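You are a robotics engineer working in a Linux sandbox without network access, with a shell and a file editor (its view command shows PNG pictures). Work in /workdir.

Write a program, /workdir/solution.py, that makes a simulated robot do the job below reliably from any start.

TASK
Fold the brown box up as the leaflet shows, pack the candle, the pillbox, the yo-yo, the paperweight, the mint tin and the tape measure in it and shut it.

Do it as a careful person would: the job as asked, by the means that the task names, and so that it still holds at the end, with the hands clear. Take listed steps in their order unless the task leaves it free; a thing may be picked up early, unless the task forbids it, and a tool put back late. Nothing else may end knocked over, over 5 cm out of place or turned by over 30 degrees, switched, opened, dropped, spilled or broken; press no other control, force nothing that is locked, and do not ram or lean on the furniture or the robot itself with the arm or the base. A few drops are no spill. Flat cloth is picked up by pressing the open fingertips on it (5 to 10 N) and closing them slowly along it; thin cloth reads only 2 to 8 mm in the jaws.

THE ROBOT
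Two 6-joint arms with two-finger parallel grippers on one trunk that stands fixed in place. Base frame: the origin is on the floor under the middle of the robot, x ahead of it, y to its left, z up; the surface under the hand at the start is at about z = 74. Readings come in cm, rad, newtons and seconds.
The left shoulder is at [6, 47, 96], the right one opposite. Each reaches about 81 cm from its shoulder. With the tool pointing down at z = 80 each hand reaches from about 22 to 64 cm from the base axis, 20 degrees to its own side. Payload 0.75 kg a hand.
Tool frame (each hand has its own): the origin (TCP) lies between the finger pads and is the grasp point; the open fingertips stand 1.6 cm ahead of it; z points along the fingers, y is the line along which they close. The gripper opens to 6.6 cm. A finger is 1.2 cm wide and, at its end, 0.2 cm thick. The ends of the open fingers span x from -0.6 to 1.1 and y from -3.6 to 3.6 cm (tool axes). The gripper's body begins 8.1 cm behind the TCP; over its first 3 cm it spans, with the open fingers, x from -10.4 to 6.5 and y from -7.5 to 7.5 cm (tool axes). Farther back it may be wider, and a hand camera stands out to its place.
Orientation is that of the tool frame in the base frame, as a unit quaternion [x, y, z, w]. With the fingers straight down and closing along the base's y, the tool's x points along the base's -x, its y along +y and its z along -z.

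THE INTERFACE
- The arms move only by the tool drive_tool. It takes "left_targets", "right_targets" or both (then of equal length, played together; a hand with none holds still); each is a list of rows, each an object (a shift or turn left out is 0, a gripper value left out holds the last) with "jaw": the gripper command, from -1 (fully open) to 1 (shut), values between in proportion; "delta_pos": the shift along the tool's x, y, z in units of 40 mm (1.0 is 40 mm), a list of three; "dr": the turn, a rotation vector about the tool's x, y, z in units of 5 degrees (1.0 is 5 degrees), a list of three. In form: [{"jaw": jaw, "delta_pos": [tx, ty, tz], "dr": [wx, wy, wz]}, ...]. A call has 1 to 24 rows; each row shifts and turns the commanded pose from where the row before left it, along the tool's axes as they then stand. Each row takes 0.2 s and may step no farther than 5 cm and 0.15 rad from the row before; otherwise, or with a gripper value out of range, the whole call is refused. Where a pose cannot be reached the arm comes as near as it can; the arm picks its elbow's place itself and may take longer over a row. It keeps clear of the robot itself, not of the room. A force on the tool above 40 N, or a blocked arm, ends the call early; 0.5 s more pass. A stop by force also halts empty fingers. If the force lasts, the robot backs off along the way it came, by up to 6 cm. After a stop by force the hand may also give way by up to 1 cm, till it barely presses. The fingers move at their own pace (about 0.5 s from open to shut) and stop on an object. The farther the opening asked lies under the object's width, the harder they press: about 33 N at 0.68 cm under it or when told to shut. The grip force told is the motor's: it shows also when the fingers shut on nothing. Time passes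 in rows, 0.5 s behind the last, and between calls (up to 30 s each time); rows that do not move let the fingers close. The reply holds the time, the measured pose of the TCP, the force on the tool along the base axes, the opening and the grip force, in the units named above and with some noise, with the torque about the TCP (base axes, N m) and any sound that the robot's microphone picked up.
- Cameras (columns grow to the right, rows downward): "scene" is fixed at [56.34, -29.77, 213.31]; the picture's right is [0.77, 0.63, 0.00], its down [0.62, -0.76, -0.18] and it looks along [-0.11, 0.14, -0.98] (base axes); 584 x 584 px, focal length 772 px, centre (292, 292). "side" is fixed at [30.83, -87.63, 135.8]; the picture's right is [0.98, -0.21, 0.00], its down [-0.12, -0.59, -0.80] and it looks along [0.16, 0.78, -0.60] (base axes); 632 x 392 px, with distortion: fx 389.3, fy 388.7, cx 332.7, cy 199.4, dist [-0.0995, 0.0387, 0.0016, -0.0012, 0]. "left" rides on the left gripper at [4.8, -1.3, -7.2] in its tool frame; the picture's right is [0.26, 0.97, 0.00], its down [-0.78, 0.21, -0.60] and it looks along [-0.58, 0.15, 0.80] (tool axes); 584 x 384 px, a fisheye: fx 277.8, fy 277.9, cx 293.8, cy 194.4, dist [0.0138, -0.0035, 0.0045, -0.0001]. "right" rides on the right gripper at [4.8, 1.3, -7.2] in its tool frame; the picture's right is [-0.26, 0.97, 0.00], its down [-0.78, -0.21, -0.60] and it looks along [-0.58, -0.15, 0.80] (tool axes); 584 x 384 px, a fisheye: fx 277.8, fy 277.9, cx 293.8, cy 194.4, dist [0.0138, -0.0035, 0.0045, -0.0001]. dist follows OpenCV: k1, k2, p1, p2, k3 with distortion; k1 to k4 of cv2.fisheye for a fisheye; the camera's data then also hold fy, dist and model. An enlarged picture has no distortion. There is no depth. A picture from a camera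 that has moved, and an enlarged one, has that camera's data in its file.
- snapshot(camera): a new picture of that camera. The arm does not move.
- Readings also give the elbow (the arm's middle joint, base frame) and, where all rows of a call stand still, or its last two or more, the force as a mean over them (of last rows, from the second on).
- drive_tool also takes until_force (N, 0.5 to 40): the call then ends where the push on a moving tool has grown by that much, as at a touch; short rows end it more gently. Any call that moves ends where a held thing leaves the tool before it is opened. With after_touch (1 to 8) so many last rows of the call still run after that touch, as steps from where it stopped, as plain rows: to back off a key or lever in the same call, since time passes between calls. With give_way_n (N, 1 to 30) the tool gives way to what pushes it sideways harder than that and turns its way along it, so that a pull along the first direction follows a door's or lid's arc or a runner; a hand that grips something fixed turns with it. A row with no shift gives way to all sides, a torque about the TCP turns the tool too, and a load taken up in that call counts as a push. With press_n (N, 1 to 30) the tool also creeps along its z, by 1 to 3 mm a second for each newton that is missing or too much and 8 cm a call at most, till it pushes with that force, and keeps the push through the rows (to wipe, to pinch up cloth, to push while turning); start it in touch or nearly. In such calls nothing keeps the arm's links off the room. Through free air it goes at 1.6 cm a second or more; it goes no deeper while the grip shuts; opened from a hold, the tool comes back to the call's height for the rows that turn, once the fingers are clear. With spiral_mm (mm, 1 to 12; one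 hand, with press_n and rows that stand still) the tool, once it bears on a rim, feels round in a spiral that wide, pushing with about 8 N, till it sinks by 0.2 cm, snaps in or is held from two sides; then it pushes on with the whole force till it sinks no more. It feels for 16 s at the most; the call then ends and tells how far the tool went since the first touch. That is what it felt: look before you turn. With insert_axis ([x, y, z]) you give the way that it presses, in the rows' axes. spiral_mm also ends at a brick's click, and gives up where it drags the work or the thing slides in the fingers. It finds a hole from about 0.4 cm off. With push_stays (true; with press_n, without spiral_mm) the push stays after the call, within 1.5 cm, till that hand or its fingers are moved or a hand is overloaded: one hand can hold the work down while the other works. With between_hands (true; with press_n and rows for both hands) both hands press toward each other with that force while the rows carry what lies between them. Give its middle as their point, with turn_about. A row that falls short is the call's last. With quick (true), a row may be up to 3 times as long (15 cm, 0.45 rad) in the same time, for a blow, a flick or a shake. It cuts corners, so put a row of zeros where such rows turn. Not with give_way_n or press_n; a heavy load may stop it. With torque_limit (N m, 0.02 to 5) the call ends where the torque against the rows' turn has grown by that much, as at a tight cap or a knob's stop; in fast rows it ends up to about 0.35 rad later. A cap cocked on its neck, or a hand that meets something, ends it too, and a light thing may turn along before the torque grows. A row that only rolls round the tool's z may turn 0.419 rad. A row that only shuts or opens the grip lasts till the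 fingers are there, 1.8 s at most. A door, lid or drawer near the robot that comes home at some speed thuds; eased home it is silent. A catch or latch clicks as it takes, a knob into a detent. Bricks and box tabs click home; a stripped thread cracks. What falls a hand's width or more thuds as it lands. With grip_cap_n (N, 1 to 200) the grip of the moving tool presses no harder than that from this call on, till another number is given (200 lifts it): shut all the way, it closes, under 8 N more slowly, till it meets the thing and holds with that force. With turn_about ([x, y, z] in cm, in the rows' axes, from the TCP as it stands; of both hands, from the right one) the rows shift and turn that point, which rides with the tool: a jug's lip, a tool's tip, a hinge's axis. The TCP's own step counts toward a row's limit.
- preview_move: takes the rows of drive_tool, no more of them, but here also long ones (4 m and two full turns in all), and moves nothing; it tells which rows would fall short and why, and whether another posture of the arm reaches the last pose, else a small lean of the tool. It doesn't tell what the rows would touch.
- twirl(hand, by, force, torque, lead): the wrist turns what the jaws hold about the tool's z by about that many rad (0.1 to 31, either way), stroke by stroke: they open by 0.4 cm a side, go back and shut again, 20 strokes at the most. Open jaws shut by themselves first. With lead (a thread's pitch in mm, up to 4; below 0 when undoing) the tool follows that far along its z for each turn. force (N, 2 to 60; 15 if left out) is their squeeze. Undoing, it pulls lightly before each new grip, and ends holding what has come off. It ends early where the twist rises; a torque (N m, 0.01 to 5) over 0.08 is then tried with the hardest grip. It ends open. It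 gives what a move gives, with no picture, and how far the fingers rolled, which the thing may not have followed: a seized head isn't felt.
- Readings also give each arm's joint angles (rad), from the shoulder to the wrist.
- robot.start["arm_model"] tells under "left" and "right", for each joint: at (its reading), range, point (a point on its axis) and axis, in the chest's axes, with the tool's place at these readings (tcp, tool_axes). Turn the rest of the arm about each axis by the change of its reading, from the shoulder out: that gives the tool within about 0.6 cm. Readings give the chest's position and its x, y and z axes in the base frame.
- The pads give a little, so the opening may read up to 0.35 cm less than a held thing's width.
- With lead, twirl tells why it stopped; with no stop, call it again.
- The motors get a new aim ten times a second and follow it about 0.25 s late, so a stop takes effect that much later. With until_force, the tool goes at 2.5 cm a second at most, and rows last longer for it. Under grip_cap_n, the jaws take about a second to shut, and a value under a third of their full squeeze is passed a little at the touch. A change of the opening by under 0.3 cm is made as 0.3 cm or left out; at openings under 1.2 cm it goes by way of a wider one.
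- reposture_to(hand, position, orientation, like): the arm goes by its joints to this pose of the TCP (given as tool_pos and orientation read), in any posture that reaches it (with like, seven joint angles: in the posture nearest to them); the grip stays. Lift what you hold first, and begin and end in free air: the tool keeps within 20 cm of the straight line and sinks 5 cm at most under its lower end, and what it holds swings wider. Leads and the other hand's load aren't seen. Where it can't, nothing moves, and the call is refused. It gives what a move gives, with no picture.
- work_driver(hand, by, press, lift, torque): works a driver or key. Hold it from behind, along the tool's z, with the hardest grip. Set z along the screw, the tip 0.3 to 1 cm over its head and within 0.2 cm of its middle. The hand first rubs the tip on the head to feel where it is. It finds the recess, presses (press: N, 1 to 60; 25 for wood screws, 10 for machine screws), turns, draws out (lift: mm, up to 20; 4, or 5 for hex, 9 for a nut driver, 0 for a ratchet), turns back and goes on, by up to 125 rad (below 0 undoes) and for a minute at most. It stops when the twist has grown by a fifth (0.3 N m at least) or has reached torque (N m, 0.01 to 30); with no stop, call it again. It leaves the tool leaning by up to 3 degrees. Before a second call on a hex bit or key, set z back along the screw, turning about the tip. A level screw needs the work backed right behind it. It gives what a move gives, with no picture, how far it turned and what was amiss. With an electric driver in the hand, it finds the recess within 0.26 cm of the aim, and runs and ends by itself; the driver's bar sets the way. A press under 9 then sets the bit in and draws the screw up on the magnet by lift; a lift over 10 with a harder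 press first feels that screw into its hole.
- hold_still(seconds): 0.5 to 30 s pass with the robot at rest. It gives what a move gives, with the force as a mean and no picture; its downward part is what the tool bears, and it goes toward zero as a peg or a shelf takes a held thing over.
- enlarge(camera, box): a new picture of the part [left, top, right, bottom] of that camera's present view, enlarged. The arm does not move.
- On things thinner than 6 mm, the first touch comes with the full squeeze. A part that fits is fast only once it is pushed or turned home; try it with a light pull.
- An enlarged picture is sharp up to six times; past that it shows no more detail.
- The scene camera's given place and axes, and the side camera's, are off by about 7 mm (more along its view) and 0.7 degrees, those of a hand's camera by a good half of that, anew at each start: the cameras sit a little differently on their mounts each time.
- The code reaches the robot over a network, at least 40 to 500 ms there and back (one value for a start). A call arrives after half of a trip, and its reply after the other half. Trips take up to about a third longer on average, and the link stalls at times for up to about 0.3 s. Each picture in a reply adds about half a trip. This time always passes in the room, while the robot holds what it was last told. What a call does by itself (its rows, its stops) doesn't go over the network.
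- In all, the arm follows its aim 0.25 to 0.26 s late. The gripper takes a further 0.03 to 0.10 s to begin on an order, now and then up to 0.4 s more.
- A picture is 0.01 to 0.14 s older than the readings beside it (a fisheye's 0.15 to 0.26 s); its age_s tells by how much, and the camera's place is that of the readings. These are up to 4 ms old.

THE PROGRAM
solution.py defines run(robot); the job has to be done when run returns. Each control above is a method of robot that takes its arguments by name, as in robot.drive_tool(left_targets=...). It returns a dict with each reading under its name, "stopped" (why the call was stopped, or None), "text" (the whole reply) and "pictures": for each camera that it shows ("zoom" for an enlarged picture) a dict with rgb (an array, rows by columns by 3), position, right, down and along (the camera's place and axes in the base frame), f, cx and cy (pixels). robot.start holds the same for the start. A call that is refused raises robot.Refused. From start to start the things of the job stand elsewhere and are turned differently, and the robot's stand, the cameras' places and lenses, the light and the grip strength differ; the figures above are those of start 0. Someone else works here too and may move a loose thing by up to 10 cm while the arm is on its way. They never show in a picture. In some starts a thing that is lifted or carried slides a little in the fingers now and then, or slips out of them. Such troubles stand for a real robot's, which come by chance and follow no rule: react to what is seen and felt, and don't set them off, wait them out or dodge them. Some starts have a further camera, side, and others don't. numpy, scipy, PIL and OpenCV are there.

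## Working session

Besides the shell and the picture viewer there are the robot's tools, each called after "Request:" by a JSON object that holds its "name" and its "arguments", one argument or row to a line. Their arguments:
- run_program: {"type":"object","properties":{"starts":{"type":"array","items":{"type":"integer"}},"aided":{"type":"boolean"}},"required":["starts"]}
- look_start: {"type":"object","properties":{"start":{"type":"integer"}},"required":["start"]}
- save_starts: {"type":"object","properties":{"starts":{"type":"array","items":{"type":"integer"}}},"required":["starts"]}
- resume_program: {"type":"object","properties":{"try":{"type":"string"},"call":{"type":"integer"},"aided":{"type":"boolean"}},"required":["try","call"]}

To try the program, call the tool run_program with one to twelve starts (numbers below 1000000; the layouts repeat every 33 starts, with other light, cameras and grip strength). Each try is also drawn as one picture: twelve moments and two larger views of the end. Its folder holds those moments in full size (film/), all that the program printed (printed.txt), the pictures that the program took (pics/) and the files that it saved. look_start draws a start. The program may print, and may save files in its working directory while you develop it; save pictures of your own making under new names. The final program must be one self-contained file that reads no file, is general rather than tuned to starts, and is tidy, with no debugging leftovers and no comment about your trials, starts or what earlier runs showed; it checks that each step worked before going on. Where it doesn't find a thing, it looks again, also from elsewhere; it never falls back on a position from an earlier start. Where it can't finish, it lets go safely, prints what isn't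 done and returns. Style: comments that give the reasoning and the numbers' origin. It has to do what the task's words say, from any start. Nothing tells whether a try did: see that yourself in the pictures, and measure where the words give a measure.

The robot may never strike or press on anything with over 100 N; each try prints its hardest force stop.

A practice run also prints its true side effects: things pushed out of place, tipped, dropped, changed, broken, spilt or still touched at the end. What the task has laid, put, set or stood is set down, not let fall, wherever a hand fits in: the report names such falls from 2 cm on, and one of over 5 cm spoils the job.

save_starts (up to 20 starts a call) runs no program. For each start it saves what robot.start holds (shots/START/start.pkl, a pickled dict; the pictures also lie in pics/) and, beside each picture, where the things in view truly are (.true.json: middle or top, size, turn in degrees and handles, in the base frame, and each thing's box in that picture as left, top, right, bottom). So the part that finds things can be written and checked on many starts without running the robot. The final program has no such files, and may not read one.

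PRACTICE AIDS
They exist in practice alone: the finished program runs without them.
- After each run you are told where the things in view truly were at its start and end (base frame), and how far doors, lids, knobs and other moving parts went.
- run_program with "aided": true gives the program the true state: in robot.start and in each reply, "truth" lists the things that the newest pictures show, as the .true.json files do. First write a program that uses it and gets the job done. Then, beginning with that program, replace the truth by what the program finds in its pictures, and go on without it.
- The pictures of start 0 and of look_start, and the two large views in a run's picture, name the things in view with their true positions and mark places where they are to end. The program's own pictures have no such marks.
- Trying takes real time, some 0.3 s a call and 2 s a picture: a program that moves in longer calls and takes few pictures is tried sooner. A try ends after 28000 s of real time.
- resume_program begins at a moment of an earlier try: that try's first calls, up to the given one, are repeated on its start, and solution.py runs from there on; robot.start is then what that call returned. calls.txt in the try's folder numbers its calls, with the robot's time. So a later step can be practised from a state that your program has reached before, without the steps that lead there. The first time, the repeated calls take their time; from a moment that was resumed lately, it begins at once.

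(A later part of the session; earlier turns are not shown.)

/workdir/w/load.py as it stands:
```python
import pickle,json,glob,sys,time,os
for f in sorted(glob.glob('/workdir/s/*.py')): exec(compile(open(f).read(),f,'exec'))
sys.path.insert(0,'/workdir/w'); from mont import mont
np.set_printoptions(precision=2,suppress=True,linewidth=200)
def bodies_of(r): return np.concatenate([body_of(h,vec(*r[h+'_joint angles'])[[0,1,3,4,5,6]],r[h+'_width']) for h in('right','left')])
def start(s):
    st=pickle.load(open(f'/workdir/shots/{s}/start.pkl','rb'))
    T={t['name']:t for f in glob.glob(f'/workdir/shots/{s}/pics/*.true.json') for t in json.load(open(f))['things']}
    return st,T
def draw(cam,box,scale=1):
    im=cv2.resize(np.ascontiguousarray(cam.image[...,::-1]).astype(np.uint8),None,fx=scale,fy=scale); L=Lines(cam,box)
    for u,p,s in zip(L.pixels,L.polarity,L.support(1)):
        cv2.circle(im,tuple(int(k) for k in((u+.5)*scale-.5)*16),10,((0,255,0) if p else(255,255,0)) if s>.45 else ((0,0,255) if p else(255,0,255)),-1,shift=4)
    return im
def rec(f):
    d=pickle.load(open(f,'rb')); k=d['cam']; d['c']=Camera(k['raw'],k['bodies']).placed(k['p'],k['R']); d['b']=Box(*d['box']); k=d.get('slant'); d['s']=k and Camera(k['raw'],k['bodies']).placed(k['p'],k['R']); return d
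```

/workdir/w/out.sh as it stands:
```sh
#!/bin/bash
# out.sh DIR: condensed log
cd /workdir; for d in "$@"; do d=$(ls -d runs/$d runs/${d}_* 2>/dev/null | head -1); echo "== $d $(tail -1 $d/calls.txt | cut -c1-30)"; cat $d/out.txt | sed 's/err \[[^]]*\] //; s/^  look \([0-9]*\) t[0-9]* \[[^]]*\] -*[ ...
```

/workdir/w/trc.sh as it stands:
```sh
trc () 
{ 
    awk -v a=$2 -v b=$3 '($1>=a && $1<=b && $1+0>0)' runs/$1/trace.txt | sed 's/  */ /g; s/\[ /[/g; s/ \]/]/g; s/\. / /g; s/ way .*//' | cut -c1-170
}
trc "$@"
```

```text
truly, at the start (base frame, cm): brown box middle [40.5, -11.8, 74.1], turned -169.0 degrees; candle middle [34.0, 22.4, 76.2], turned -89.0 degrees; brown box inside top [40.6, -11.9, 74.3], turned -169.0 degrees; pillbox middle [34.2, 13.4, 75.8], turned -89.0 degrees; yo-yo middle [43.0, 22.6, 76.2], turned -89.0 degrees; paperweight middle [43.2, 13.6, 75.9], turned -89.0 degrees; mint tin middle [52.0, 22.8, 75.7], turned -89.0 degrees; tape measure middle [51.9, 13.8, 75.7], turned -89.0 degrees; brown box front wall middle [38.4, -1.0, 74.1], turned to -0.0 degrees (shut 90.0, open 0.0); brown box right front ear middle [26.2, -3.2, 74.1], turned to -0.0 degrees (shut 90.0, open 0.0); brown box wall top middle [37.9, 1.5, 74.1], turned to -0.0 degrees (shut 90.0, open 0.0); brown box right side middle [28.3, -14.1, 74.1], turned to 0.0 degrees (shut 90.0, open 0.0); brown box inner wall middle [37.4, 4.0, 74.1], turned to 0.0 degrees (shut 90.0, open 0.0); brown box back wall middle [42.6, -22.5, 74.1], turned to -0.0 degrees (shut 90.0, open 0.0); brown box left front ear middle [50.6, 1.6, 74.1], turned to -0.0 degrees (shut 90.0, open 0.0); brown box right back ear middle [30.4, -24.8, 74.1], turned to 0.0 degrees (shut 90.0, open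 0.0)
truly, at the end (base frame, cm): brown box middle [37.6, -10.9, 74.1], turned -172.0 degrees; candle middle [31.8, -15.0, 75.6], turned -36.0 degrees; brown box inside top [37.6, -11.0, 74.3], turned -172.0 degrees; pillbox middle [31.4, -9.2, 75.2], turned -141.0 degrees; yo-yo middle [37.5, -14.8, 75.6], turned -36.0 degrees; paperweight middle [36.5, -8.1, 75.3], turned -172.0 degrees; mint tin middle [43.4, -13.4, 75.1], turned -82.0 degrees; tape measure middle [42.6, -7.4, 75.2], turned -81.0 degrees; brown box right back ear middle [31.2, -20.2, 76.4], turned to 89.3 degrees (shut 90.0, open 0.0); brown box back wall middle [38.8, -19.6, 76.4], turned to 87.1 degrees (shut 90.0, open 0.0); brown box lid middle [37.7, -11.6, 78.9], turned to 91.2 degrees (shut 90.0, open 0.0); blue kit board middle [43.1, 18.1, 74.4], turned -89.0 degrees; brown box right lid wing middle [28.3, -12.6, 77.2], turned to 96.4 degrees (shut 90.0, open 0.0); brown box left back ear middle [46.3, -18.1, 76.4], turned to 89.3 degrees (shut 90.0, open 0.0); brown box right side middle [27.5, -12.3, 76.4], turned to 89.1 degrees (shut 90.0, open 0.0); brown box left lid wing middle [47.1, -9.9, 77.2], turned to 96.7 degrees (shut 90.0, open 0.0)
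truly, parts that move: brown box front wall turns from 90 (shut) to 0 (open) degrees: -0 at the start, -0.1 to 90.7 on the way, 89.4 at the end; brown box right front ear turns from 90 (shut) to 0 (open) degrees: -0 at the start, -30.9 to 135 on the way, 89.6 at the end; brown box wall top turns from 90 (shut) to 0 (open) degrees: -0 at the start, -0.1 to 97.9 on the way, 82.2 at the end; brown box right side turns from 90 (shut) to 0 (open) degrees: 0 at the start, 0 to 147.9 on the way, 89.1 at the end; brown box inner wall turns from 90 (shut) to 0 (open) degrees: 0 at the start, -1 to 109.4 on the way, 96.8 at the end; brown box back wall turns from 90 (shut) to 0 (open) degrees: -0 at the start, -2.7 to 90.7 on the way, 87.1 at the end; brown box left front ear turns from 90 (shut) to 0 (open) degrees: -0 at the start, -27.9 to 121 on the way, 89.6 at the end; brown box right back ear turns from 90 (shut) to 0 (open) degrees: 0 at the start, -30.9 to 172 on the way, 89.3 at the end

start 72: the program ran to its end; ended at 2497 s after 1360 calls; force stops 0; side effects: none; picture: runs/088_start72/film.png
truly, at the start (base frame, cm): brown box middle [44.5, -16.4, 74.1], turned -157.0 degrees; candle middle [35.3, 24.8, 76.2], turned -98.0 degrees; brown box inside top [44.6, -16.6, 74.3], turned -157.0 degrees; pillbox middle [34.1, 15.9, 75.8], turned -98.0 degrees; yo-yo middle [44.3, 23.5, 76.2], turned -98.0 degrees; paperweight middle [43.0, 14.6, 75.9], turned -98.0 degrees; mint tin middle [53.2, 22.2, 75.7], turned -98.0 degrees; tape measure middle [51.6, 13.3, 75.7], turned -98.0 degrees; blue kit board middle [43.6, 19.0, 74.4], turned -98.0 degrees; brown box right front ear middle [28.7, -11.1, 74.1], turned to -0.0 degrees (shut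 90.0, open 0.0); brown box inner wall middle [38.2, -1.7, 74.1], turned to 0.0 degrees (shut 90.0, open 0.0); brown box wall top middle [39.2, -4.0, 74.1], turned to -0.0 degrees (shut 90.0, open 0.0); brown box front wall middle [40.2, -6.4, 74.1], turned to -0.0 degrees (shut 90.0, open 0.0); brown box left front ear middle [51.5, -1.2, 74.1], turned to -0.0 degrees (shut 90.0, open 0.0); brown box right side middle [33.1, -21.3, 74.1], turned to 0.0 degrees (shut 90.0, open 0.0); brown box right back ear middle [37.5, -31.3, 74.1], turned to 0.0 degrees (shut 90.0, open 0.0)
truly, at the end (base frame, cm): brown box middle [40.6, -9.8, 74.1], turned -177.0 degrees; candle middle [34.6, -13.2, 75.6], turned -140.0 degrees; brown box inside top [40.6, -10.0, 74.3], turned -177.0 degrees; pillbox middle [34.3, -7.0, 75.2], turned -111.0 degrees; yo-yo middle [40.3, -13.9, 75.6], turned 177.0 degrees; paperweight middle [39.5, -7.0, 75.3], turned -59.0 degrees; mint tin middle [46.2, -13.1, 75.1], turned -88.0 degrees; tape measure middle [45.8, -6.8, 75.2], turned -107.0 degrees; brown box right back ear middle [33.4, -18.5, 76.4], turned to 89.3 degrees (shut 90.0, open 0.0); brown box back wall middle [41.0, -18.6, 76.4], turned to 87.0 degrees (shut 90.0, open 0.0); blue kit board middle [43.6, 19.0, 74.4], turned -98.0 degrees; brown box right lid wing middle [31.1, -10.6, 77.3], turned to 95.8 degrees (shut 90.0, open 0.0); brown box lid middle [40.6, -10.5, 79.0], turned to 90.6 degrees (shut 90.0, open 0.0); brown box left back ear middle [48.6, -17.7, 76.4], turned to 89.3 degrees (shut 90.0, open 0.0); brown box right side middle [30.4, -10.3, 76.4], turned to 89.0 degrees (shut 90.0, open 0.0); brown box right front ear middle [32.8, -1.8, 76.4], turned to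 89.6 degrees (shut 90.0, open 0.0)
truly, parts that move: brown box right front ear turns from 90 (shut) to 0 (open) degrees: -0 at the start, -32.3 to 134.8 on the way, 89.6 at the end; brown box inner wall turns from 90 (shut) to 0 (open) degrees: 0 at the start, 0 to 109.6 on the way, 98.1 at the end; brown box wall top turns from 90 (shut) to 0 (open) degrees: -0 at the start, -0 to 98.3 on the way, 80.9 at the end; brown box front wall turns from 90 (shut) to 0 (open) degrees: -0 at the start, -0.1 to 90.7 on the way, 89.4 at the end; brown box left front ear turns from 90 (shut) to 0 (open) degrees: -0 at the start, -38.7 to 123.9 on the way, 89.6 at the end; brown box right side turns from 90 (shut) to 0 (open) degrees: 0 at the start, 0 to 147.6 on the way, 89 at the end; brown box right back ear turns from 90 (shut) to 0 (open) degrees: 0 at the start, -32.3 to 172 on the way, 89.3 at the end; brown box right lid wing turns from 90 (shut) to 0 (open) degrees: 0 at the start, 0 to 172 on the way, 95.8 at the end

start 73: the program ran to its end; ended at 2016 s after 974 calls; force stops 1, the hardest at 40 N; side effects: none; picture: runs/088_start73/film.png
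truly, at the start (base frame, cm): brown box middle [39.7, -10.1, 74.1], turned 170.0 degrees; candle middle [35.0, 25.9, 76.2], turned -92.0 degrees; brown box inside top [39.6, -10.2, 74.3], turned 170.0 degrees; pillbox middle [34.6, 16.9, 75.8], turned -92.0 degrees; yo-yo middle [44.0, 25.5, 76.2], turned -92.0 degrees; paperweight middle [43.6, 16.5, 75.9], turned -92.0 degrees; mint tin middle [53.0, 25.1, 75.7], turned -92.0 degrees; tape measure middle [52.3, 16.1, 75.7], turned -92.0 degrees; brown box right side middle [27.4, -8.0, 74.1], turned to 0.0 degrees (shut 90.0, open 0.0); brown box front wall middle [41.5, 0.7, 74.1], turned to -0.0 degrees (shut 90.0, open 0.0); brown box right front ear middle [29.3, 3.1, 74.1], turned to -0.0 degrees (shut 90.0, open 0.0); brown box wall top middle [41.9, 3.3, 74.1], turned to -0.0 degrees (shut 90.0, open 0.0); brown box inner wall middle [42.4, 5.8, 74.1], turned to -0.0 degrees (shut 90.0, open 0.0); blue kit board middle [43.8, 21.0, 74.4], turned -92.0 degrees; brown box back wall middle [37.8, -20.8, 74.1], turned to -0.0 degrees (shut 90.0, open 0.0); brown box right back ear middle [25.6, -18.7, 74.1], turned to 0.0 degrees (shut 90.0, open 0.0)
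truly, at the end (base frame, cm): brown box middle [36.9, -10.1, 74.1], turned -172.0 degrees; candle middle [31.5, -14.0, 75.6], turned -86.0 degrees; brown box inside top [37.0, -10.3, 74.3], turned -172.0 degrees; pillbox middle [30.5, -7.9, 75.2], turned -100.0 degrees; yo-yo middle [36.7, -14.3, 75.6], turned -100.0 degrees; paperweight middle [35.6, -7.5, 75.3], turned -111.0 degrees; mint tin middle [42.9, -12.6, 75.1], turned -81.0 degrees; tape measure middle [42.3, -6.4, 75.2], turned -96.0 degrees; brown box right back ear middle [30.6, -19.4, 76.3], turned to 89.4 degrees (shut 90.0, open 0.0); brown box back wall middle [38.1, -18.8, 76.4], turned to 87.1 degrees (shut 90.0, open 0.0); blue kit board middle [43.8, 21.0, 74.4], turned -92.0 degrees; brown box left back ear middle [45.6, -17.4, 76.4], turned to 89.4 degrees (shut 90.0, open 0.0); brown box lid middle [37.0, -10.9, 78.9], turned to 91.3 degrees (shut 90.0, open 0.0); brown box right lid wing middle [27.5, -11.8, 77.2], turned to 95.3 degrees (shut 90.0, open 0.0); brown box right side middle [26.9, -11.5, 76.4], turned to 91.4 degrees (shut 90.0, open 0.0); brown box left lid wing middle [46.5, -9.2, 77.2], turned to 92.7 degrees (shut 90.0, open 0.0)
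truly, parts that move: brown box right side turns from 90 (shut) to 0 (open) degrees: 0 at the start, 0 to 148.6 on the way, 91.4 at the end; brown box front wall turns from 90 (shut) to 0 (open) degrees: -0 at the start, -0.3 to 90.7 on the way, 89.4 at the end; brown box right front ear turns from 90 (shut) to 0 (open) degrees: -0 at the start, -37.1 to 128.1 on the way, 89.6 at the end; brown box wall top turns from 90 (shut) to 0 (open) degrees: -0 at the start, -0 to 98.5 on the way, 81 at the end; brown box inner wall turns from 90 (shut) to 0 (open) degrees: -0 at the start, -0.4 to 108.5 on the way, 98 at the end; brown box back wall turns from 90 (shut) to 0 (open) degrees: -0 at the start, -1.1 to 90.8 on the way, 87.1 at the end; brown box right back ear turns from 90 (shut) to 0 (open) degrees: 0 at the start, -37 to 172 on the way, 89.4 at the end; brown box left lid wing turns from 90 (shut) to 0 (open) degrees: 0 at the start, 0 to 163 on the way, 92.7 at the end

start 78: the program ran to its end; ended at 1966 s after 1162 calls; force stops 2, the hardest at 40 N; side effects: candle was let fall 4 cm into its place; picture: runs/088_start78/film.png
truly, at the start (base frame, cm): brown box middle [41.3, -26.9, 74.1], turned -163.0 degrees; candle middle [43.1, 12.7, 76.2], turned -81.0 degrees; brown box inside top [41.3, -27.1, 74.3], turned -163.0 degrees; pillbox middle [44.6, 3.8, 75.8], turned -81.0 degrees; yo-yo middle [52.0, 14.1, 76.2], turned -81.0 degrees; paperweight middle [53.4, 5.3, 75.9], turned -81.0 degrees; mint tin middle [60.8, 15.6, 75.7], turned -81.0 degrees; tape measure middle [62.1, 6.7, 75.7], turned -81.0 degrees; brown box right front ear middle [26.1, -20.0, 74.1], turned to -0.0 degrees (shut 90.0, open 0.0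); brown box front wall middle [38.0, -16.5, 74.1], turned to -0.0 degrees (shut 90.0, open 0.0); brown box wall top middle [37.2, -14.0, 74.1], turned to -0.0 degrees (shut 90.0, open 0.0); brown box inner wall middle [36.5, -11.6, 74.1], turned to 0.0 degrees (shut 90.0, open 0.0); brown box right side middle [29.4, -30.6, 74.1], turned to 0.0 degrees (shut 90.0, open 0.0); brown box left front ear middle [49.8, -12.5, 74.1], turned to -0.0 degrees (shut 90.0, open 0.0); brown box left side middle [53.1, -23.2, 74.1], turned to 0.0 degrees (shut 90.0, open 0.0); brown box right back ear middle [32.7, -41.0, 74.1], turned to 0.0 degrees (shut 90.0, open 0.0)
truly, at the end (base frame, cm): brown box middle [38.1, -12.7, 74.1], turned -171.0 degrees; candle middle [27.2, 0.4, 76.3], turned -4.0 degrees; brown box inside top [38.2, -12.9, 74.3], turned -171.0 degrees; pillbox middle [31.7, -11.0, 75.2], turned -107.0 degrees; yo-yo middle [52.4, 15.4, 76.2], turned -84.0 degrees; paperweight middle [37.1, -10.0, 75.3], turned -110.0 degrees; mint tin middle [44.7, -15.3, 75.1], turned -82.0 degrees; tape measure middle [43.4, -9.0, 75.2], turned -137.0 degrees; brown box lid flap middle [42.2, -38.9, 86.0], turned to 72.3 degrees (shut 90.0, open 0.0); brown box lid middle [41.1, -32.2, 80.3], turned to -0.6 degrees (shut 90.0, open 0.0); brown box right lid wing middle [31.7, -33.1, 81.9], turned to 97.4 degrees (shut 90.0, open 0.0); brown box left lid wing middle [50.6, -30.2, 81.9], turned to 92.6 degrees (shut 90.0, open 0.0); brown box back wall middle [39.8, -23.2, 75.3], turned to 29.3 degrees (shut 90.0, open 0.0); brown box right back ear middle [31.8, -21.9, 76.4], turned to 94.9 degrees (shut 90.0, open 0.0); brown box left back ear middle [46.9, -19.6, 76.4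], turned to 93.5 degrees (shut 90.0, open 0.0); towel basket middle [58.5, 39.0, 77.5], turned -90.0 degrees
truly, parts that move: brown box right front ear turns from 90 (shut) to 0 (open) degrees: -0 at the start, -25.9 to 125.7 on the way, 89.6 at the end; brown box front wall turns from 90 (shut) to 0 (open) degrees: -0 at the start, -0.1 to 90.7 on the way, 89.4 at the end; brown box wall top turns from 90 (shut) to 0 (open) degrees: -0 at the start, -0 to 97.8 on the way, 84.1 at the end; brown box inner wall turns from 90 (shut) to 0 (open) degrees: 0 at the start, -0.1 to 108.8 on the way, 94.9 at the end; brown box right side turns from 90 (shut) to 0 (open) degrees: 0 at the start, 0 to 145.3 on the way, 89.7 at the end; brown box left front ear turns from 90 (shut) to 0 (open) degrees: -0 at the start, -22.9 to 123.2 on the way, 89.6 at the end; brown box left side turns from 90 (shut) to 0 (open) degrees: 0 at the start, 0 to 144.4 on the way, 89.1 at the end; brown box right back ear turns from 90 (shut) to 0 (open) degrees: 0 at the start, -25.9 to 172 on the way, 94.9 at the end

start 80: the program ran to its end; ended at 2115 s after 1177 calls; force stops 2, the hardest at 40 N; side effects: none; picture: runs/088_start80/film.png
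truly, at the start (base frame, cm): brown box middle [46.0, -7.6, 74.1], turned 178.0 degrees; candle middle [35.5, 29.0, 76.2], turned -90.0 degrees; brown box inside top [46.0, -7.8, 74.3], turned 178.0 degrees; pillbox middle [35.5, 20.0, 75.8], turned -90.0 degrees; yo-yo middle [44.5, 29.0, 76.2], turned -90.0 degrees; paperweight middle [44.5, 20.0, 75.9], turned -90.0 degrees; mint tin middle [53.5, 29.0, 75.7], turned -90.0 degrees; tape measure middle [53.2, 20.0, 75.7], turned -90.0 degrees; blue kit board middle [44.5, 24.5, 74.4], turned -90.0 degrees; brown box right side middle [33.6, -7.1, 74.1], turned to 0.0 degrees (shut 90.0, open 0.0); brown box right front ear middle [34.1, 4.0, 74.1], turned to -0.0 degrees (shut 90.0, open 0.0); brown box right back ear middle [33.2, -18.0, 74.1], turned to 0.0 degrees (shut 90.0, open 0.0); brown box front wall middle [46.4, 3.3, 74.1], turned to -0.0 degrees (shut 90.0, open 0.0); brown box wall top middle [46.5, 5.9, 74.1], turned to -0.0 degrees (shut 90.0, open 0.0); brown box back wall middle [45.6, -18.5, 74.1], turned to -0.0 degrees (shut 90.0, open 0.0); brown box inner wall middle [46.6, 8.4, 74.1], turned to 0.0 degrees (shut 90.0, open 0.0)
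truly, at the end (base frame, cm): brown box middle [38.4, -11.8, 74.1], turned -174.0 degrees; candle middle [32.6, -15.9, 75.6], turned -83.0 degrees; brown box inside top [38.4, -11.9, 74.3], turned -174.0 degrees; pillbox middle [31.3, -9.4, 75.2], turned -39.0 degrees; yo-yo middle [38.5, -15.8, 75.6], turned -144.0 degrees; paperweight middle [37.7, -9.0, 75.3], turned -173.0 degrees; mint tin middle [44.6, -14.3, 75.1], turned -84.0 degrees; tape measure middle [43.5, -8.4, 75.2], turned -85.0 degrees; brown box right back ear middle [31.8, -20.8, 76.3], turned to 90.4 degrees (shut 90.0, open 0.0); brown box back wall middle [39.4, -20.5, 76.4], turned to 87.1 degrees (shut 90.0, open 0.0); blue kit board middle [44.5, 24.5, 74.4], turned -90.0 degrees; brown box lid middle [38.5, -12.5, 78.9], turned to 91.0 degrees (shut 90.0, open 0.0); brown box left back ear middle [46.9, -19.2, 76.4], turned to 89.6 degrees (shut 90.0, open 0.0); brown box right lid wing middle [28.8, -13.2, 77.2], turned to 91.3 degrees (shut 90.0, open 0.0); brown box right side middle [28.4, -12.9, 76.4], turned to 91.5 degrees (shut 90.0, open 0.0); brown box left lid wing middle [48.0, -11.1, 77.2], turned to 92.2 degrees (shut 90.0, open 0.0)
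truly, parts that move: brown box right side turns from 90 (shut) to 0 (open) degrees: 0 at the start, 0 to 148.4 on the way, 91.5 at the end; brown box right front ear turns from 90 (shut) to 0 (open) degrees: -0 at the start, -35.5 to 132.8 on the way, 89.6 at the end; brown box right back ear turns from 90 (shut) to 0 (open) degrees: 0 at the start, -35.5 to 172 on the way, 90.4 at the end; brown box front wall turns from 90 (shut) to 0 (open) degrees: -0 at the start, -0.2 to 90.7 on the way, 89.4 at the end; brown box wall top turns from 90 (shut) to 0 (open) degrees: -0 at the start, -0 to 98.4 on the way, 80.6 at the end; brown box back wall turns from 90 (shut) to 0 (open) degrees: -0 at the start, -0.7 to 90.8 on the way, 87.1 at the end; brown box inner wall turns from 90 (shut) to 0 (open) degrees: 0 at the start, -0.3 to 109 on the way, 98.4 at the end; brown box lid flap turns from 90 (shut) to 0 (open) degrees: 0 at the start, 0 to 135.5 on the way, 88.1 at the end

start 81: the program ran to its end; ended at 1986 s after 1207 calls; force stops 1, the hardest at 40 N; side effects: none; picture: runs/088_start81/film.png
truly, at the start (base frame, cm): brown box middle [47.0, -21.6, 74.1], turned -176.0 degrees; candle middle [45.8, 27.4, 76.2], turned -176.0 degrees; brown box inside top [47.0, -21.8, 74.3], turned -176.0 degrees; pillbox middle [36.9, 26.7, 75.8], turned -176.0 degrees; yo-yo middle [46.5, 18.4, 76.2], turned -176.0 degrees; paperweight middle [37.5, 17.7, 75.9], turned -176.0 degrees; mint tin middle [47.2, 9.4, 75.7], turned -176.0 degrees; tape measure middle [38.2, 9.0, 75.7], turned -176.0 degrees; brown box right front ear middle [33.9, -11.3, 74.1], turned to -0.0 degrees (shut 90.0, open 0.0); blue kit board middle [42.0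, 18.0, 74.4], turned -176.0 degrees; brown box right side middle [34.6, -22.5, 74.1], turned to 0.0 degrees (shut 90.0, open 0.0); brown box inner wall middle [45.9, -5.6, 74.1], turned to 0.0 degrees (shut 90.0, open 0.0); brown box wall top middle [46.1, -8.1, 74.1], turned to -0.0 degrees (shut 90.0, open 0.0); brown box front wall middle [46.3, -10.7, 74.1], turned to -0.0 degrees (shut 90.0, open 0.0); brown box right back ear middle [35.4, -33.3, 74.1], turned to 0.0 degrees (shut 90.0, open 0.0); brown box left front ear middle [58.6, -9.6, 74.1], turned to -0.0 degrees (shut 90.0, open 0.0)
truly, at the end (base frame, cm): brown box middle [40.6, -9.6, 74.1], turned -177.0 degrees; candle middle [34.5, -12.9, 75.6], turned 142.0 degrees; brown box inside top [40.7, -9.8, 74.3], turned -177.0 degrees; pillbox middle [34.3, -6.7, 75.2], turned 157.0 degrees; yo-yo middle [40.5, -13.6, 75.6], turned 141.0 degrees; paperweight middle [39.6, -6.7, 75.3], turned 122.0 degrees; mint tin middle [46.8, -12.8, 75.1], turned 94.0 degrees; tape measure middle [46.6, -6.9, 75.2], turned 158.0 degrees; brown box right back ear middle [33.5, -18.4, 76.4], turned to 89.3 degrees (shut 90.0, open 0.0); brown box back wall middle [41.1, -18.4, 76.4], turned to 87.1 degrees (shut 90.0, open 0.0); blue kit board middle [42.0, 18.0, 74.4], turned -176.0 degrees; brown box left back ear middle [48.7, -17.5, 76.4], turned to 89.3 degrees (shut 90.0, open 0.0); brown box lid middle [40.7, -10.3, 78.9], turned to 91.4 degrees (shut 90.0, open 0.0); brown box right lid wing middle [31.1, -10.5, 77.1], turned to 95.1 degrees (shut 90.0, open 0.0); brown box right side middle [30.5, -10.2, 76.4], turned to 89.1 degrees (shut 90.0, open 0.0); brown box right front ear middle [32.9, -1.7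, 76.4], turned to 89.6 degrees (shut 90.0, open 0.0)
truly, parts that move: brown box right front ear turns from 90 (shut) to 0 (open) degrees: -0 at the start, -28 to 133.5 on the way, 89.6 at the end; brown box right side turns from 90 (shut) to 0 (open) degrees: 0 at the start, 0 to 146.3 on the way, 89.1 at the end; brown box inner wall turns from 90 (shut) to 0 (open) degrees: 0 at the start, 0 to 109.1 on the way, 95.9 at the end; brown box wall top turns from 90 (shut) to 0 (open) degrees: -0 at the start, -0 to 97.7 on the way, 83.1 at the end; brown box front wall turns from 90 (shut) to 0 (open) degrees: -0 at the start, -0.1 to 90.7 on the way, 89.4 at the end; brown box right back ear turns from 90 (shut) to 0 (open) degrees: 0 at the start, -28 to 172 on the way, 89.3 at the end; brown box left front ear turns from 90 (shut) to 0 (open) degrees: -0 at the start, -35.2 to 124.3 on the way, 90.8 at the end; brown box lid turns from 90 (shut) to 0 (open) degrees: 0 at the start, -0.7 to 92.2 on the way, 91.4 at the end
```

```bash
cd /workdir; cat w/o2.sh; awk '/STEP.*packing/{f=1} f' runs/088_start78/out.txt | cut -c1-220 | head -70
```

```text
#!/bin/bash
# very condensed log
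cd /workdir; W=${W:-100} w/out.sh "$@" | sed 's/way [lr] [^;]*;//g; s/move \([0-9]*\) \([a-z]*\)[^;]* \(l\|r\)\(eft\|ight\)[^;]*;/m\1 \2 \3;/g; s/cal right.*//; s/looking again.;//g; s/the force on the tool passed its limit at//g; s/ \(taken\|nested\|in\|down\) F[^;]*;//g; s/packing the[^:]*:/pack:/; s/ \(folding\|turning\|raising\|rolling\|squaring\) the / /; s/ nfe0\/-[0-9]*//g; s/ [fn]be0\/-[0-9]*//g; s/\([0-9]\)\/[0-9]*;/\1;/g; s/ [fn]be[0-9]*\/[0-9]*//g; s/;  */;/g; s/;@[0-9]*;/;/g' | tr '\n' '|' | sed 's/|==/\n==/g' | cut -c1-${C:-2600}; echo
STEP 801 packing the candle, the pillbox, the yo-yo, the paperweight, the mint tin, the tape measure
  things cand e0.7 pill e0.8 yo-y e0.8 pape e0.9 mint e0.9 tape e0.9
  move 803 candle left [43.2 13.9] -> [30.2  2.1] pitch 0 
     seen [ 0.12 -0.12] w 4.47
  look 825 t1432 [ 37.3 -13.8] 7 err [-0.7 -0.7 -0.7] K68/72
  things cand e0.8 pill e0.8 yo-y e0.8 pape e0.9 mint e0.9 tape e0.9
  move 827 candle right [29.9  2.1] -> [ 31.8 -17.5] pitch 0 packs
Stopped (the candle is not where it was); looking again.
  look 838 t1461 [ 37.3 -13.8] 7 err [-0.7 -0.7 -0.8] K68/72 fbe82
  things cand e0.8 pill e0.8 yo-y e0.8 pape e0.9 mint e0.9 tape e0.9
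  move 839 candle right [29.9  2.1] -> [ 31.8 -17.5] pitch 0 packs
     seen [0. 0.] w 4.48
   STOP 849 row 4 (right hand): the held thing left the tool; the comma
Stopped (the held thing left the tool); looking again.
  look 857 t1498 [ 37.3 -13.8] 7 err [-0.7 -0.7 -0.8] K68/72
  things cand e25.0 pill e0.8 yo-y e0.8 pape e0.9 mint e0.9 tape e0.9
  move 861 pillbox right [44.   4.9] -> [ 31.  -11.8] pitch 20 packs
     seen [-0.25 -0.12] w 3.77
  look 885 t1545 [ 37.3 -13.8] 7 err [-0.7 -0.7 -0.8] K68/72 fbe82/94
  things cand e25.0 pill[-6.3  2.7] e0.9 yo-y e0.8 pape e0.9 mint e0.9 tape e0.9
  move 888 paperweight left [53.   5.7] -> [29.9  3.5] pitch 30 
     seen [ 0.   -0.38] w 4.45
  look 910 t1588 [ 37.3 -13.8] 7 err [-0.7 -0.7 -0.7] K68/72 fbe95/94
  things cand e28.9 pill[-6.3  2.7] e0.9 yo-y e0.8 pape e0.6 mint e0.9 tape e0.9
  move 915 paperweight right [29.7  4.2] -> [ 36.3 -11. ] pitch 0 packs
     seen [-0.12 -0.12] w 4.47
  look 939 t1636 [ 37.3 -13.8] 7 err [-0.7 -0.7 -0.8] K68/72
  things cand e28.9 pill[-6.3  2.7] e0.9 yo-y e0.8 pape[-0.7  2.9] e0.9 mint e0.9 tape e0.9
  move 942 mint tin left [61.2 15.4] -> [44.  2.] pitch 20 
     seen [ 0.   -0.38] w 4.13
  look 965 t1683 [ 37.3 -13.8] 7 err [-0.7 -0.7 -0.8] K68/72
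  things cand e28.8 pill[-6.3  2.7] e0.9 yo-y e0.8 pape[-0.7  2.9] e0.9 mint e0.8 tape e0.9
  move 970 mint tin right [44.1  2.1] -> [ 43.3 -16.3] pitch 15 packs
   STOP 972 row 20 (right hand): the force on the tool passed its limit
Stopped (the force on the tool passed its limit at 40 N); looking again.
  look 977 t1712 [ 37.3 -13.8] 7 err [-0.7 -0.7 -0.8] K68/72 fbe82/94
  things cand e28.8 pill[-6.3  2.7] e0.9 yo-y e0.8 pape[-0.7  2.9] e0.9 mint e0.8 tape e0.9
  move 980 mint tin right [44.1  2.1] -> [ 43.8 -16.5] pitch 20 packs
     seen [-0.25  0.  ] w 4.14
  look 1004 t1756 [ 37.4 -13.6] 7 err [-0.7 -0.7 -1.7] K68/72 fbe95/94
  things cand e28.8 pill[-6.3  2.7] e1.0 yo-y e0.7 pape[-0.7  2.9] e1.0 mint[ 6.  -3.5] e1.1 tape e0.8
  move 1007 tape measure left [62.   6.5] -> [34.5 -0.3] pitch 35 
     seen [-0.12 -0.38] w 4.84
  look 1030 t1802 [ 37.4 -13.6] 7 err [-0.7 -0.7 -1.7] K68/72
  things cand e28.9 pill[-6.3  2.7] e1.0 yo-y e0.7 pape[-0.7  2.9] e1.0 mint[ 6.  -3.5] e1.1 tape
  move 1034 tape measure right [34.2  0. ] -> [ 43.1 -10.1] pitch 0 packs
     seen [-0.12 -0.25] w 4.87
  look 1057 t1848 [ 37.4 -13.4] 8 err [-0.7 -0.7 -1.5] K68/72
  things cand e29.1 pill[-6.3  2.7] e1.0 yo-y e0.8 pape[-0.8  2.8] e1.0 mint[ 6.  -3.5] e1.2 tape[5.9 2.7] e1.0
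Stopped (no way is found to the things that are left); looking again.
  look 1062 t1848 [ 37.4 -13.4] 8 err [-0.7 -0.7 -1.5] K68/72
  things cand e28.9 pill[-6.3  2.7] e1.0 yo-y e0.8 pape[-0.8  2.8] e1.0 mint[ 6.  -3.5] e1.2 tape[5.9 2.7] e1.0
Stopped (no way is found to the things that are left); looking again.
  look 1067 t1848 [ 37.4 -13.4] 8 err [-0.7 -0.7 -1.5] K68/72
  things cand e28.9 pill[-6.3  2.7] e1.0 yo-y e0.8 pape[-0.8  2.8] e1.0 mint[ 6.  -3.5] e1.2 tape[5.9 2.7] e1.0
Stopped (no way is found to the things that are left); looking again.
  look 1072 t1848 [ 37.4 -13.4] 7 err [-0.7 -0.7 -1.5] K68/72
  things cand e29.0 pill[-6.3  2.7] e1.0 yo-y e0.8 pape[-0.7  2.9] e1.0 mint[ 6.  -3.5] e1.2 tape[5.9 2.7] e1.0
Stopped (no way is found to the things that are left); looking again.
  look 1077 t1848 [ 37.4 -13.4] 7 err [-0.7 -0.7 -1.5] K68/72 fbe92/94
  things cand e28.9 pill[-6.3  2.7] e1.0 yo-y e0.8 pape[-0.7  2.9] e1.0 mint[ 6.  -3.5] e1.2 tape[5.9 2.7] e1.0
Stopped (no way is found to the things that are left); looking again.
  look 1082 t1848 [ 37.4 -13.4] 7 err [-0.7 -0.7 -1.6] K68/72 fbe79/94
  things cand e28.9 pill[-6.3  2.7] e1.0 yo-y e0.8 pape[-0.7  2.9] e1.0 mint[ 6.  -3.5] e1.2 tape[5.8 2.7] e1.1
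Stopped (no way is found to the things that are left); looking again.
  look 1087 t1848 [ 37.4 -13.4] 7 err [-0.7 -0.7 -1.5] K68/72 fbe80/94
  things cand e29.0 pill[-6.3  2.7] e1.0 yo-y e0.8 pape[-0.7  2.9] e1.0 mint[ 6.  -3.5] e1.2 tape[5.8 2.7] e1.1
Stopped (no way is found to the things that are left); looking again.
  look 1092 t1848 [ 37.4 -13.4] 7 err [-0.7 -0.7 -1.6] K68/72 fbe80/94
  things cand e29.0 pill[-6.3  2.7] e1.0 yo-y e0.8 pape[-0.7  2.9] e1.0 mint[ 6.  -3.5] e1.2 tape[5.8 2.7] e1.1
```

View /workdir/runs/088_start78/film.png

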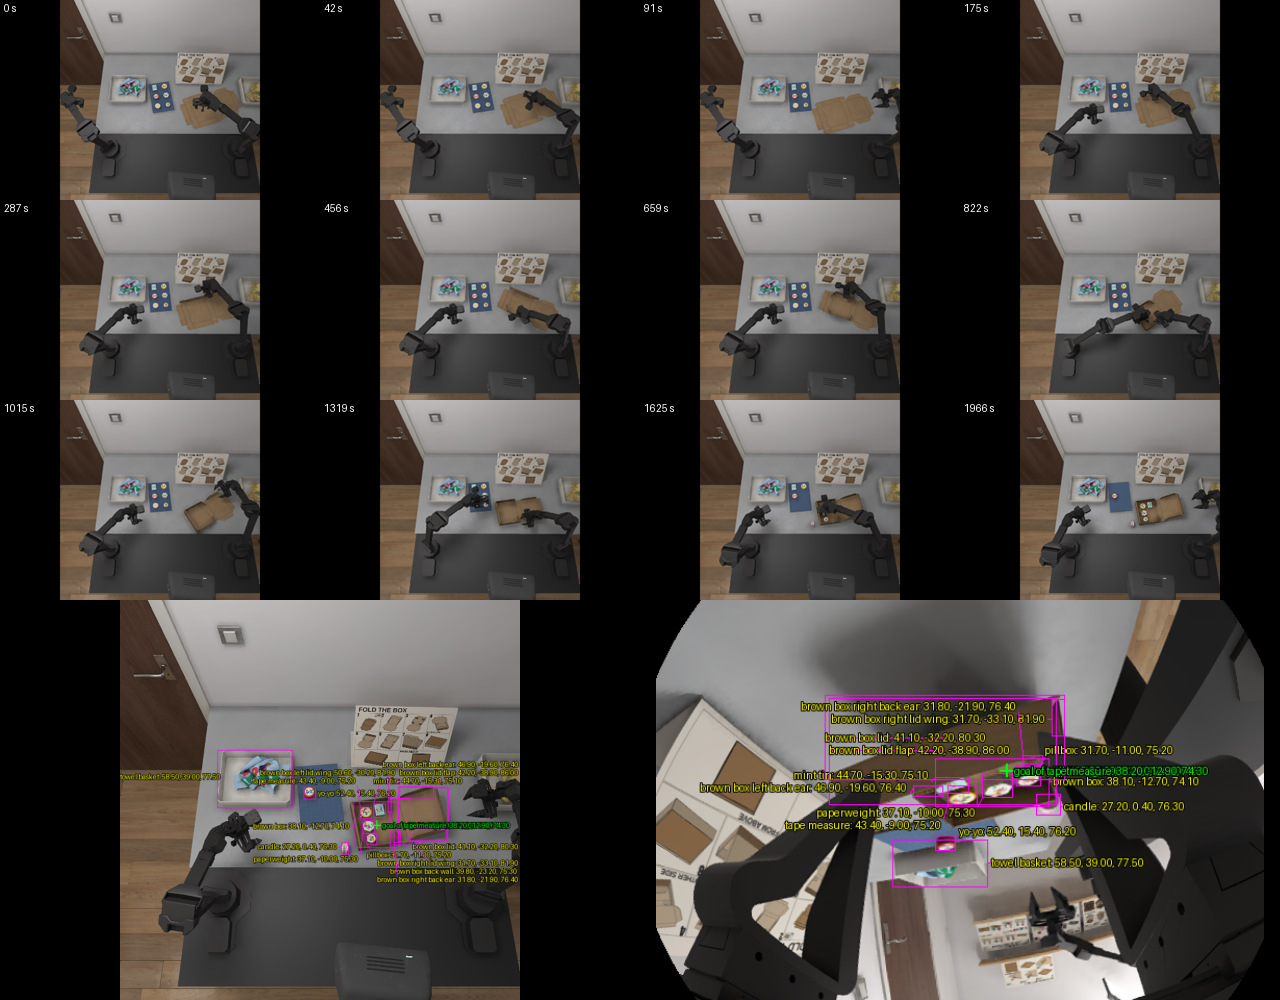

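```bash
cd /workdir; w/trc.sh 088_start78 968 976 | cut -c1-200; w/trc.sh 088_start78 843 852 | cut -c1-200; ls runs/088_start78 | grep -E "state|things" | tr '\n' ' '; grep -h "STOP" runs/088_*/out.txt | cut -c1-90
```

```text
968 1691 l 6 Q [-1.89 47.91 18.] e [0.09 0.19 -0.16] F [2 -0 5.] p0 w6.6/6.59 f0.1 r [0.2 0.2 -0.2] box [0.8 0.6] 0 -0.4
971 1697 r 20 Q [13.1 -14.3 18.26] e [-0.1 0.1 0.02] F [-14 -6 -1.] p0 w6.2/6.16 f0.0 r [-0.6 0.5 0.4] box [0.8 0.6] 0 -0.4
972 1702 r 20 Q [8.69 14.96 15.84] e [-0.58 -0.39 0.54] F [-20 -31 -7.] p0 w6.2/6.16 f0.1 r [-2.4 1.8 -0.2] box [0.8 0.6] 0 -0.4
973 1707 r 20 Q [12.66 -14.33 18.28] e [-0.18 -0.36 -1.39] F [21 7 -0.] p0 w6.6/6.57 f0.0 r [-0.8 0.7 -0.3] box [0.8 0.6] 0 -0.4
974 1712 r 20 Q [-2.5 -33.16 18.28] e [-0.25 -0.2 -0.88] F [12 -5 -1.] p0 w6.6/6.57 f0.0 r [-1.1 0.8 0.2] box [0.8 0.6] 0 -0.4
975 1712 r 1 Q [-2.5 -33.16 18.] e [-0.26 -0.15 -0.93] F [-1 0 5.] p0 w6.6/6.57 f0.1 r [-0.9 0.9 0.1] box [0.8 0.6] 0 -0.4
843 1476 r 2 [-5.11 16.71 3.35] e [0.06 0.05 -0.34] F [2 4 5.] p0 w6.6/6.59 f0.0 r [0.1 -0.2 -0.] box [0.8 0.6] 0 -0.4
844 1477 r 1 [-5.11 16.71 3.35] e [-0.1 -0.18 -0.32] F [10 19 -6.] p0 w6.6/6.59 f0.1 r [-0.6 0.2 -0.3] box [0.8 0.6] 0 -0.4
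845 1478 r 1 [-5.11 16.71 3.35] e [0.09 -0.02 0.01] F [-7 -13 -0.] p0 w6.6/6.59 f0.0 r [-0.4 -0.1 -0.4] box [0.8 0.6] 0 -0.4
846 1479 r 3 [-5.11 16.71 1.75] e [0.19 0.18 0.16] F [1 4 4.] p0 w6.6/6.59 f0.0 r [0.3 -0.5 -0.5] box [0.8 0.6] 0 -0.4
847 1480 r 3 [-5.11 16.71 0.45] e [0.04 -0.07 0.04] F [-4 -7 4.] p0 w6.6/6.59 f0.1 r [-0.4 0 -0.3] box [0.8 0.6] 0 -0.4
848 1483 r 2 [-5.11 16.71 0.45] e [0.05 -0.05 -0.1] F [1 2 5.] p0 w0.0/4.48 f14.0 r [-0.6 0 -0.5] box [0.8 0.6] 0 -0.4
849 1485 r 4 [-5.11 16.71 6.39] e [0.15 0.14 0.19] F [2 5 1.] p0 w0.0/2.02 f0.0 r [-0.1 -0.3 -0.2] box [0.8 0.6] 0 -0.4
850 1486 r 2 [-4.96 16.85 6.88] e [-0.15 -0.26 -0.16] F [-2 -4 -6.] p0 w0.0/0.0 f21.5 r [-0.8 0.4 -0.1] box [0.8 0.6] 0 -0.4
851 1487 r 2 [-4.96 16.85 6.88] e [-0.03 -0.16 -0.1] F [8 16 -3.] p0 w3.5/3.5 f0.2 r [-0.5 0 -0.1] box [0.8 0.6] 0 -0.4
852 1488 r 2 [-4.98 16.86 9.88] e [-0.19 -0.35 -0.42] F [0 2 -7.] p0 w3.5/3.5 f0.0 r [-0.8 0.3 0.2] box [0.8 0.6] 0 -0.4
d039_things.pkl d042_things.pkl d045_things.pkl d048_things.pkl d051_things.pkl d054_things.pkl d057_things.pkl d060_things.pkl d063_things.pkl d066_things.pkl d069_things.pkl d072_things.pkl d074_things.pkl d076_things.pkl d078_things.pkl d080_things.pkl d082_things.pkl d084_things.pkl d086_things.pkl d088_things.pkl d090_things.pkl d092_things.pkl d094_things.pkl d096_things.pkl d098_things.pkl d100_things.pkl d102_things.pkl d104_things.pkl d106_things.pkl d108_things.pkl d110_things.pkl d112_things.pkl state_1004.pkl state_1030.pkl state_1057.pkl state_106.pkl state_1062.pkl state_1067.pkl state_1072.pkl state_1077.pkl state_1082.pkl state_1087.pkl state_1092.pkl state_1097.pkl state_1102.pkl state_1107.pkl state_1112.pkl state_1117.pkl state_1122.pkl state_1127.pkl state_1132.pkl state_1137.pkl state_1142.pkl state_1147.pkl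 state_1152.pkl state_1157.pkl state_186.pkl state_263.pkl state_287.pkl state_329.pkl state_350.pkl state_374.pkl state_398.pkl state_443.pkl state_503.pkl state_612.pkl state_677.pkl state_734.pkl state_777.pkl state_801.pkl state_825.pkl state_838.pkl state_857.pkl state_885.pkl state_910.pkl state_939.pkl state_965.pkl state_977.pkl    STOP 139 row 2 (right hand): the held thing left the tool; the comma
   STOP 221 row 3 (right hand): the held thing left the tool; the comma
   STOP 492 row 2 (right hand): the held thing left the tool; the comma
   STOP 568 row 2 (right hand): the held thing left the tool; the comma
   STOP 587 row 4 (right hand): the force on the tool passed its limit 
   STOP 608 row 4 (right hand): the force on the tool passed its limit 
   STOP 672 row 2 (right hand): the held thing left the tool; the comma
   STOP 165 row 2 (right hand): the force on the tool passed its limit 
   STOP 188 row 1 (right hand): the held thing left the tool; the comma
   STOP 295 row 2 (right hand): the held thing left the tool; the comma
   STOP 435 row 2 (right hand): the held thing left the tool; the comma
   STOP 534 row 1 (left hand): the held thing left the tool; the comman
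   STOP 713 row 2 (right hand): the held thing left the tool; the comma
   STOP 117 row 2 (right hand): the held thing left the tool; the comma
   STOP 138 row 5 (right hand): the held thing left the tool; the comma
   STOP 198 row 2 (right hand): the held thing left the tool; the comma
   STOP 216 row 5 (right hand): the held thing left the tool; the comma
   STOP 392 row 3 (right hand): the force on the tool passed its limit 
   STOP 613 row 2 (right hand): the held thing left the tool; the comma
   STOP 713 row 2 (right hand): the held thing left the tool; the comma
   STOP 1090 row 4 (right hand): the held thing left the tool; the comma
   STOP 133 row 5 (right hand): the held thing left the tool; the comma
   STOP 215 row 3 (right hand): the held thing left the tool; the comma
   STOP 248 row 3 (right hand): the force on the tool passed its limit 
   STOP 379 row 3 (right hand): the held thing left the tool; the comma
   STOP 437 row 1 (left hand): the held thing left the tool; the comman
   STOP 478 row 3 (right hand): the force on the tool passed its limit 
   STOP 501 row 2 (right hand): the held thing left the tool; the comma
   STOP 666 row 2 (right hand): the held thing left the tool; the comma
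   STOP 934 row 4 (left hand): the held thing left the tool; the comman
   STOP 156 row 2 (right hand): the held thing left the tool; the comma
   STOP 197 row 2 (right hand): the held thing left the tool; the comma
   STOP 297 row 3 (right hand): the held thing left the tool; the comma
   STOP 467 row 3 (right hand): the held thing left the tool; the comma
   STOP 611 row 2 (right hand): the held thing left the tool; the comma
   STOP 652 row 5 (right hand): the held thing left the tool; the comma
   STOP 869 row 2 (right hand): the held thing left the tool; the comma
   STOP 944 row 2 (right hand): the held thing left the tool; the comma
   STOP 114 row 1 (right hand): the held thing left the tool; the comma
   STOP 136 row 4 (right hand): the held thing left the tool; the comma
   STOP 138 row 1 (right hand): the held thing left the tool; the comma
   STOP 210 row 3 (right hand): the force on the tool passed its limit 
   STOP 233 row 2 (right hand): the held thing left the tool; the comma
   STOP 253 row 5 (right hand): the held thing left the tool; the comma
   STOP 384 row 3 (right hand): the held thing left the tool; the comma
   STOP 479 row 2 (right hand): the held thing left the tool; the comma
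   STOP 537 row 2 (right hand): the held thing left the tool; the comma
   STOP 581 row 2 (right hand): the held thing left the tool; the comma
   STOP 170 row 2 (right hand): the force on the tool passed its limit 
   STOP 192 row 3 (right hand): the held thing left the tool; the comma
   STOP 288 row 2 (right hand): the held thing left the tool; the comma
   STOP 310 row 3 (right hand): the held thing left the tool; the comma
   STOP 438 row 3 (right hand): the held thing left the tool; the comma
   STOP 785 row 2 (right hand): the held thing left the tool; the comma
   STOP 160 row 2 (right hand): the held thing left the tool; the comma
   STOP 213 row 2 (right hand): the force on the tool passed its limit 
   STOP 235 row 2 (right hand): the held thing left the tool; the comma
   STOP 849 row 4 (right hand): the held thing left the tool; the comma
   STOP 972 row 20 (right hand): the force on the tool passed its limit
   STOP 183 row 3 (right hand): the held thing left the tool; the comma
   STOP 389 row 3 (right hand): the held thing left the tool; the comma
   STOP 500 row 5 (right hand): the held thing left the tool; the comma
   STOP 501 row 1 (right hand): the held thing left the tool; the comma
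   STOP 502 row 1 (right hand): the held thing left the tool; the comma
   STOP 626 row 2 (right hand): the force on the tool passed its limit 
   STOP 647 row 5 (right hand): the force on the tool passed its limit 
   STOP 697 row 2 (right hand): the held thing left the tool; the comma
   STOP 167 row 2 (right hand): the held thing left the tool; the comma
   STOP 188 row 2 (right hand): the force on the tool passed its limit 
   STOP 247 row 3 (right hand): the held thing left the tool; the comma
   STOP 412 row 2 (right hand): the held thing left the tool; the comma
   STOP 481 row 3 (left hand): the held thing left the tool; the comman
   STOP 577 row 5 (right hand): the held thing left the tool; the comma
   STOP 615 row 2 (right hand): the held thing left the tool; the comma
   STOP 716 row 2 (right hand): the held thing left the tool; the comma
   STOP 779 row 2 (right hand): the held thing left the tool; the comma
   STOP 1115 row 4 (right hand): the held thing left the tool; the comma
   STOP 148 row 1 (right hand): the force on the tool passed its limit 
   STOP 172 row 2 (right hand): the held thing left the tool; the comma
   STOP 248 row 3 (right hand): the held thing left the tool; the comma
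   STOP 629 row 2 (right hand): the held thing left the tool; the comma
   STOP 675 row 2 (right hand): the held thing left the tool; the comma
   STOP 970 row 1 (right hand): the held thing left the tool; the comma
   STOP 128 row 2 (right hand): the held thing left the tool; the comma
   STOP 205 row 1 (right hand): the held thing left the tool; the comma
   STOP 352 row 2 (right hand): the held thing left the tool; the comma
   STOP 461 row 3 (right hand): the held thing left the tool; the comma
   STOP 511 row 2 (right hand): the held thing left the tool; the comma
   STOP 559 row 2 (right hand): the held thing left the tool; the comma
```

```bash
cd /workdir; for r in runs/088_*; do echo "== $r"; grep -B3 -h "STOP.*force" $r/out.txt | grep -v "^ *way" | cut -c1-150; done; cat w/ld2.py
```

```text
== runs/088_start41
3.4/18
   STOP 568 row 2 (right hand): the held thing left the tool; the comma
  look 573 t1019 [ 39.5 -11.5] 5 err [ 0.3 -1.  -1.5] nw15/19
   STOP 587 row 4 (right hand): the force on the tool passed its limit 
Stopped (the force on the tool passed its limit at 40 N); looking again.
  look 594 t1048 [ 40.3 -10.8] 9 err [ 0.3 -1.1 -1.3] nw21/25
   STOP 608 row 4 (right hand): the force on the tool passed its limit 
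== runs/088_start44
5.6/24
5.5/24
5.3/25
   STOP 165 row 2 (right hand): the force on the tool passed its limit 
== runs/088_start67
5.8/24
5.7/23
5.3/16
   STOP 392 row 3 (right hand): the force on the tool passed its limit 
== runs/088_start71
  look 244 t346 [ 40.4 -12.5] -8 err [ 1.1 -0.1  0.2] fs80 fbe0/-8 nfe0/-12
STEP 244 turning the near front ear in
   STOP 248 row 3 (right hand): the force on the tool passed its limit 
--
5.4/23
4.7/18
3.4/16
   STOP 478 row 3 (right hand): the force on the tool passed its limit 
== runs/088_start72
== runs/088_start73
6.1/28
6.0/28
5.1/26
   STOP 210 row 3 (right hand): the force on the tool passed its limit 
== runs/088_start75
5.9/24
5.8/24
5.6/26
   STOP 170 row 2 (right hand): the force on the tool passed its limit 
== runs/088_start78
6.1/23
6.0/28
5.8/29
   STOP 213 row 2 (right hand): the force on the tool passed its limit 
--
  look 965 t1683 [ 37.3 -13.8] 7 err [-0.7 -0.7 -0.8] K68/72
  things cand e28.8 pill[-6.3  2.7] e0.9 yo-y e0.8 pape[-0.7  2.9] e0.9 mint e0.8 tape e0.9
  move 970 mint tin right [44.1  2.1] -> [ 43.3 -16.3] pitch 15 packs
   STOP 972 row 20 (right hand): the force on the tool passed its limit
== runs/088_start80
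4.8/27
4.7/31
3.8/23
   STOP 626 row 2 (right hand): the force on the tool passed its limit 
Stopped (the force on the tool passed its limit at 40 N); looking again.
  look 633 t1091 [ 39.5 -11.6] 3 err [0.2 0.5 1.1] nw10/12
   STOP 647 row 5 (right hand): the force on the tool passed its limit 
== runs/088_start81
   STOP 167 row 2 (right hand): the held thing left the tool; the comma
  look 173 t217 [ 46.6 -15.6] 3 err [0.2 0.4 0.2] ns33
   STOP 188 row 2 (right hand): the force on the tool passed its limit 
== runs/088_start84
5.8/27
5.3/27
4.5/29
   STOP 148 row 1 (right hand): the force on the tool passed its limit 
== runs/088_start85
exec(open('/workdir/w/load.py').read())
def job_of(run,state):
    s=pickle.load(open(f'/workdir/runs/{run}/{state}','rb')); cam=lambda d:Camera(d['raw'],d['bodies']).placed(d['p'],d['R'])
    j=Job.__new__(Job); j.whole=cam(s['whole']); j.box,j.blank=Box(*s['box']),Box(*s['blank']); j.overviews=[cam(d) for d in s['overviews']]; j.map_room(); return j
def at(run,n,kind='look'):
    for f in sorted(glob.glob(f'/workdir/runs/{run}/d*_{kind}.pkl')):
        if pickle.load(open(f,'rb'))['n']>=n: return rec(f)
def tname(h): return 'brown box ' + h.replace('far', 'left').replace('near', 'right').replace('wing', 'lid wing').replace('tuck', 'lid flap')
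def true_box(T):
    t = T['brown box']; b = Box((*t['centre'][:2], TABLE), t['yaw'] % 360 - 180, {h: T.get(tname(h), {}).get('now', 0) for h in HINGES})
    p = b.local(vec(*T[tname('lid')]['pivot'])); a = np.degrees(np.arctan2(p[2] - .15, -8.65 - p[1])); b.angles['back wall'] = a if a > 4 else 0
    return b
def sh(b): return f"{b.origin[:2]} {b.yaw:.0f} "+' '.join(f"{''.join(w[0] for w in h.split())}{b.angles[h]:.0f}" for h in ('back wall','lid','tuck','far wing','near wing','far back ear','near back ear'))
```

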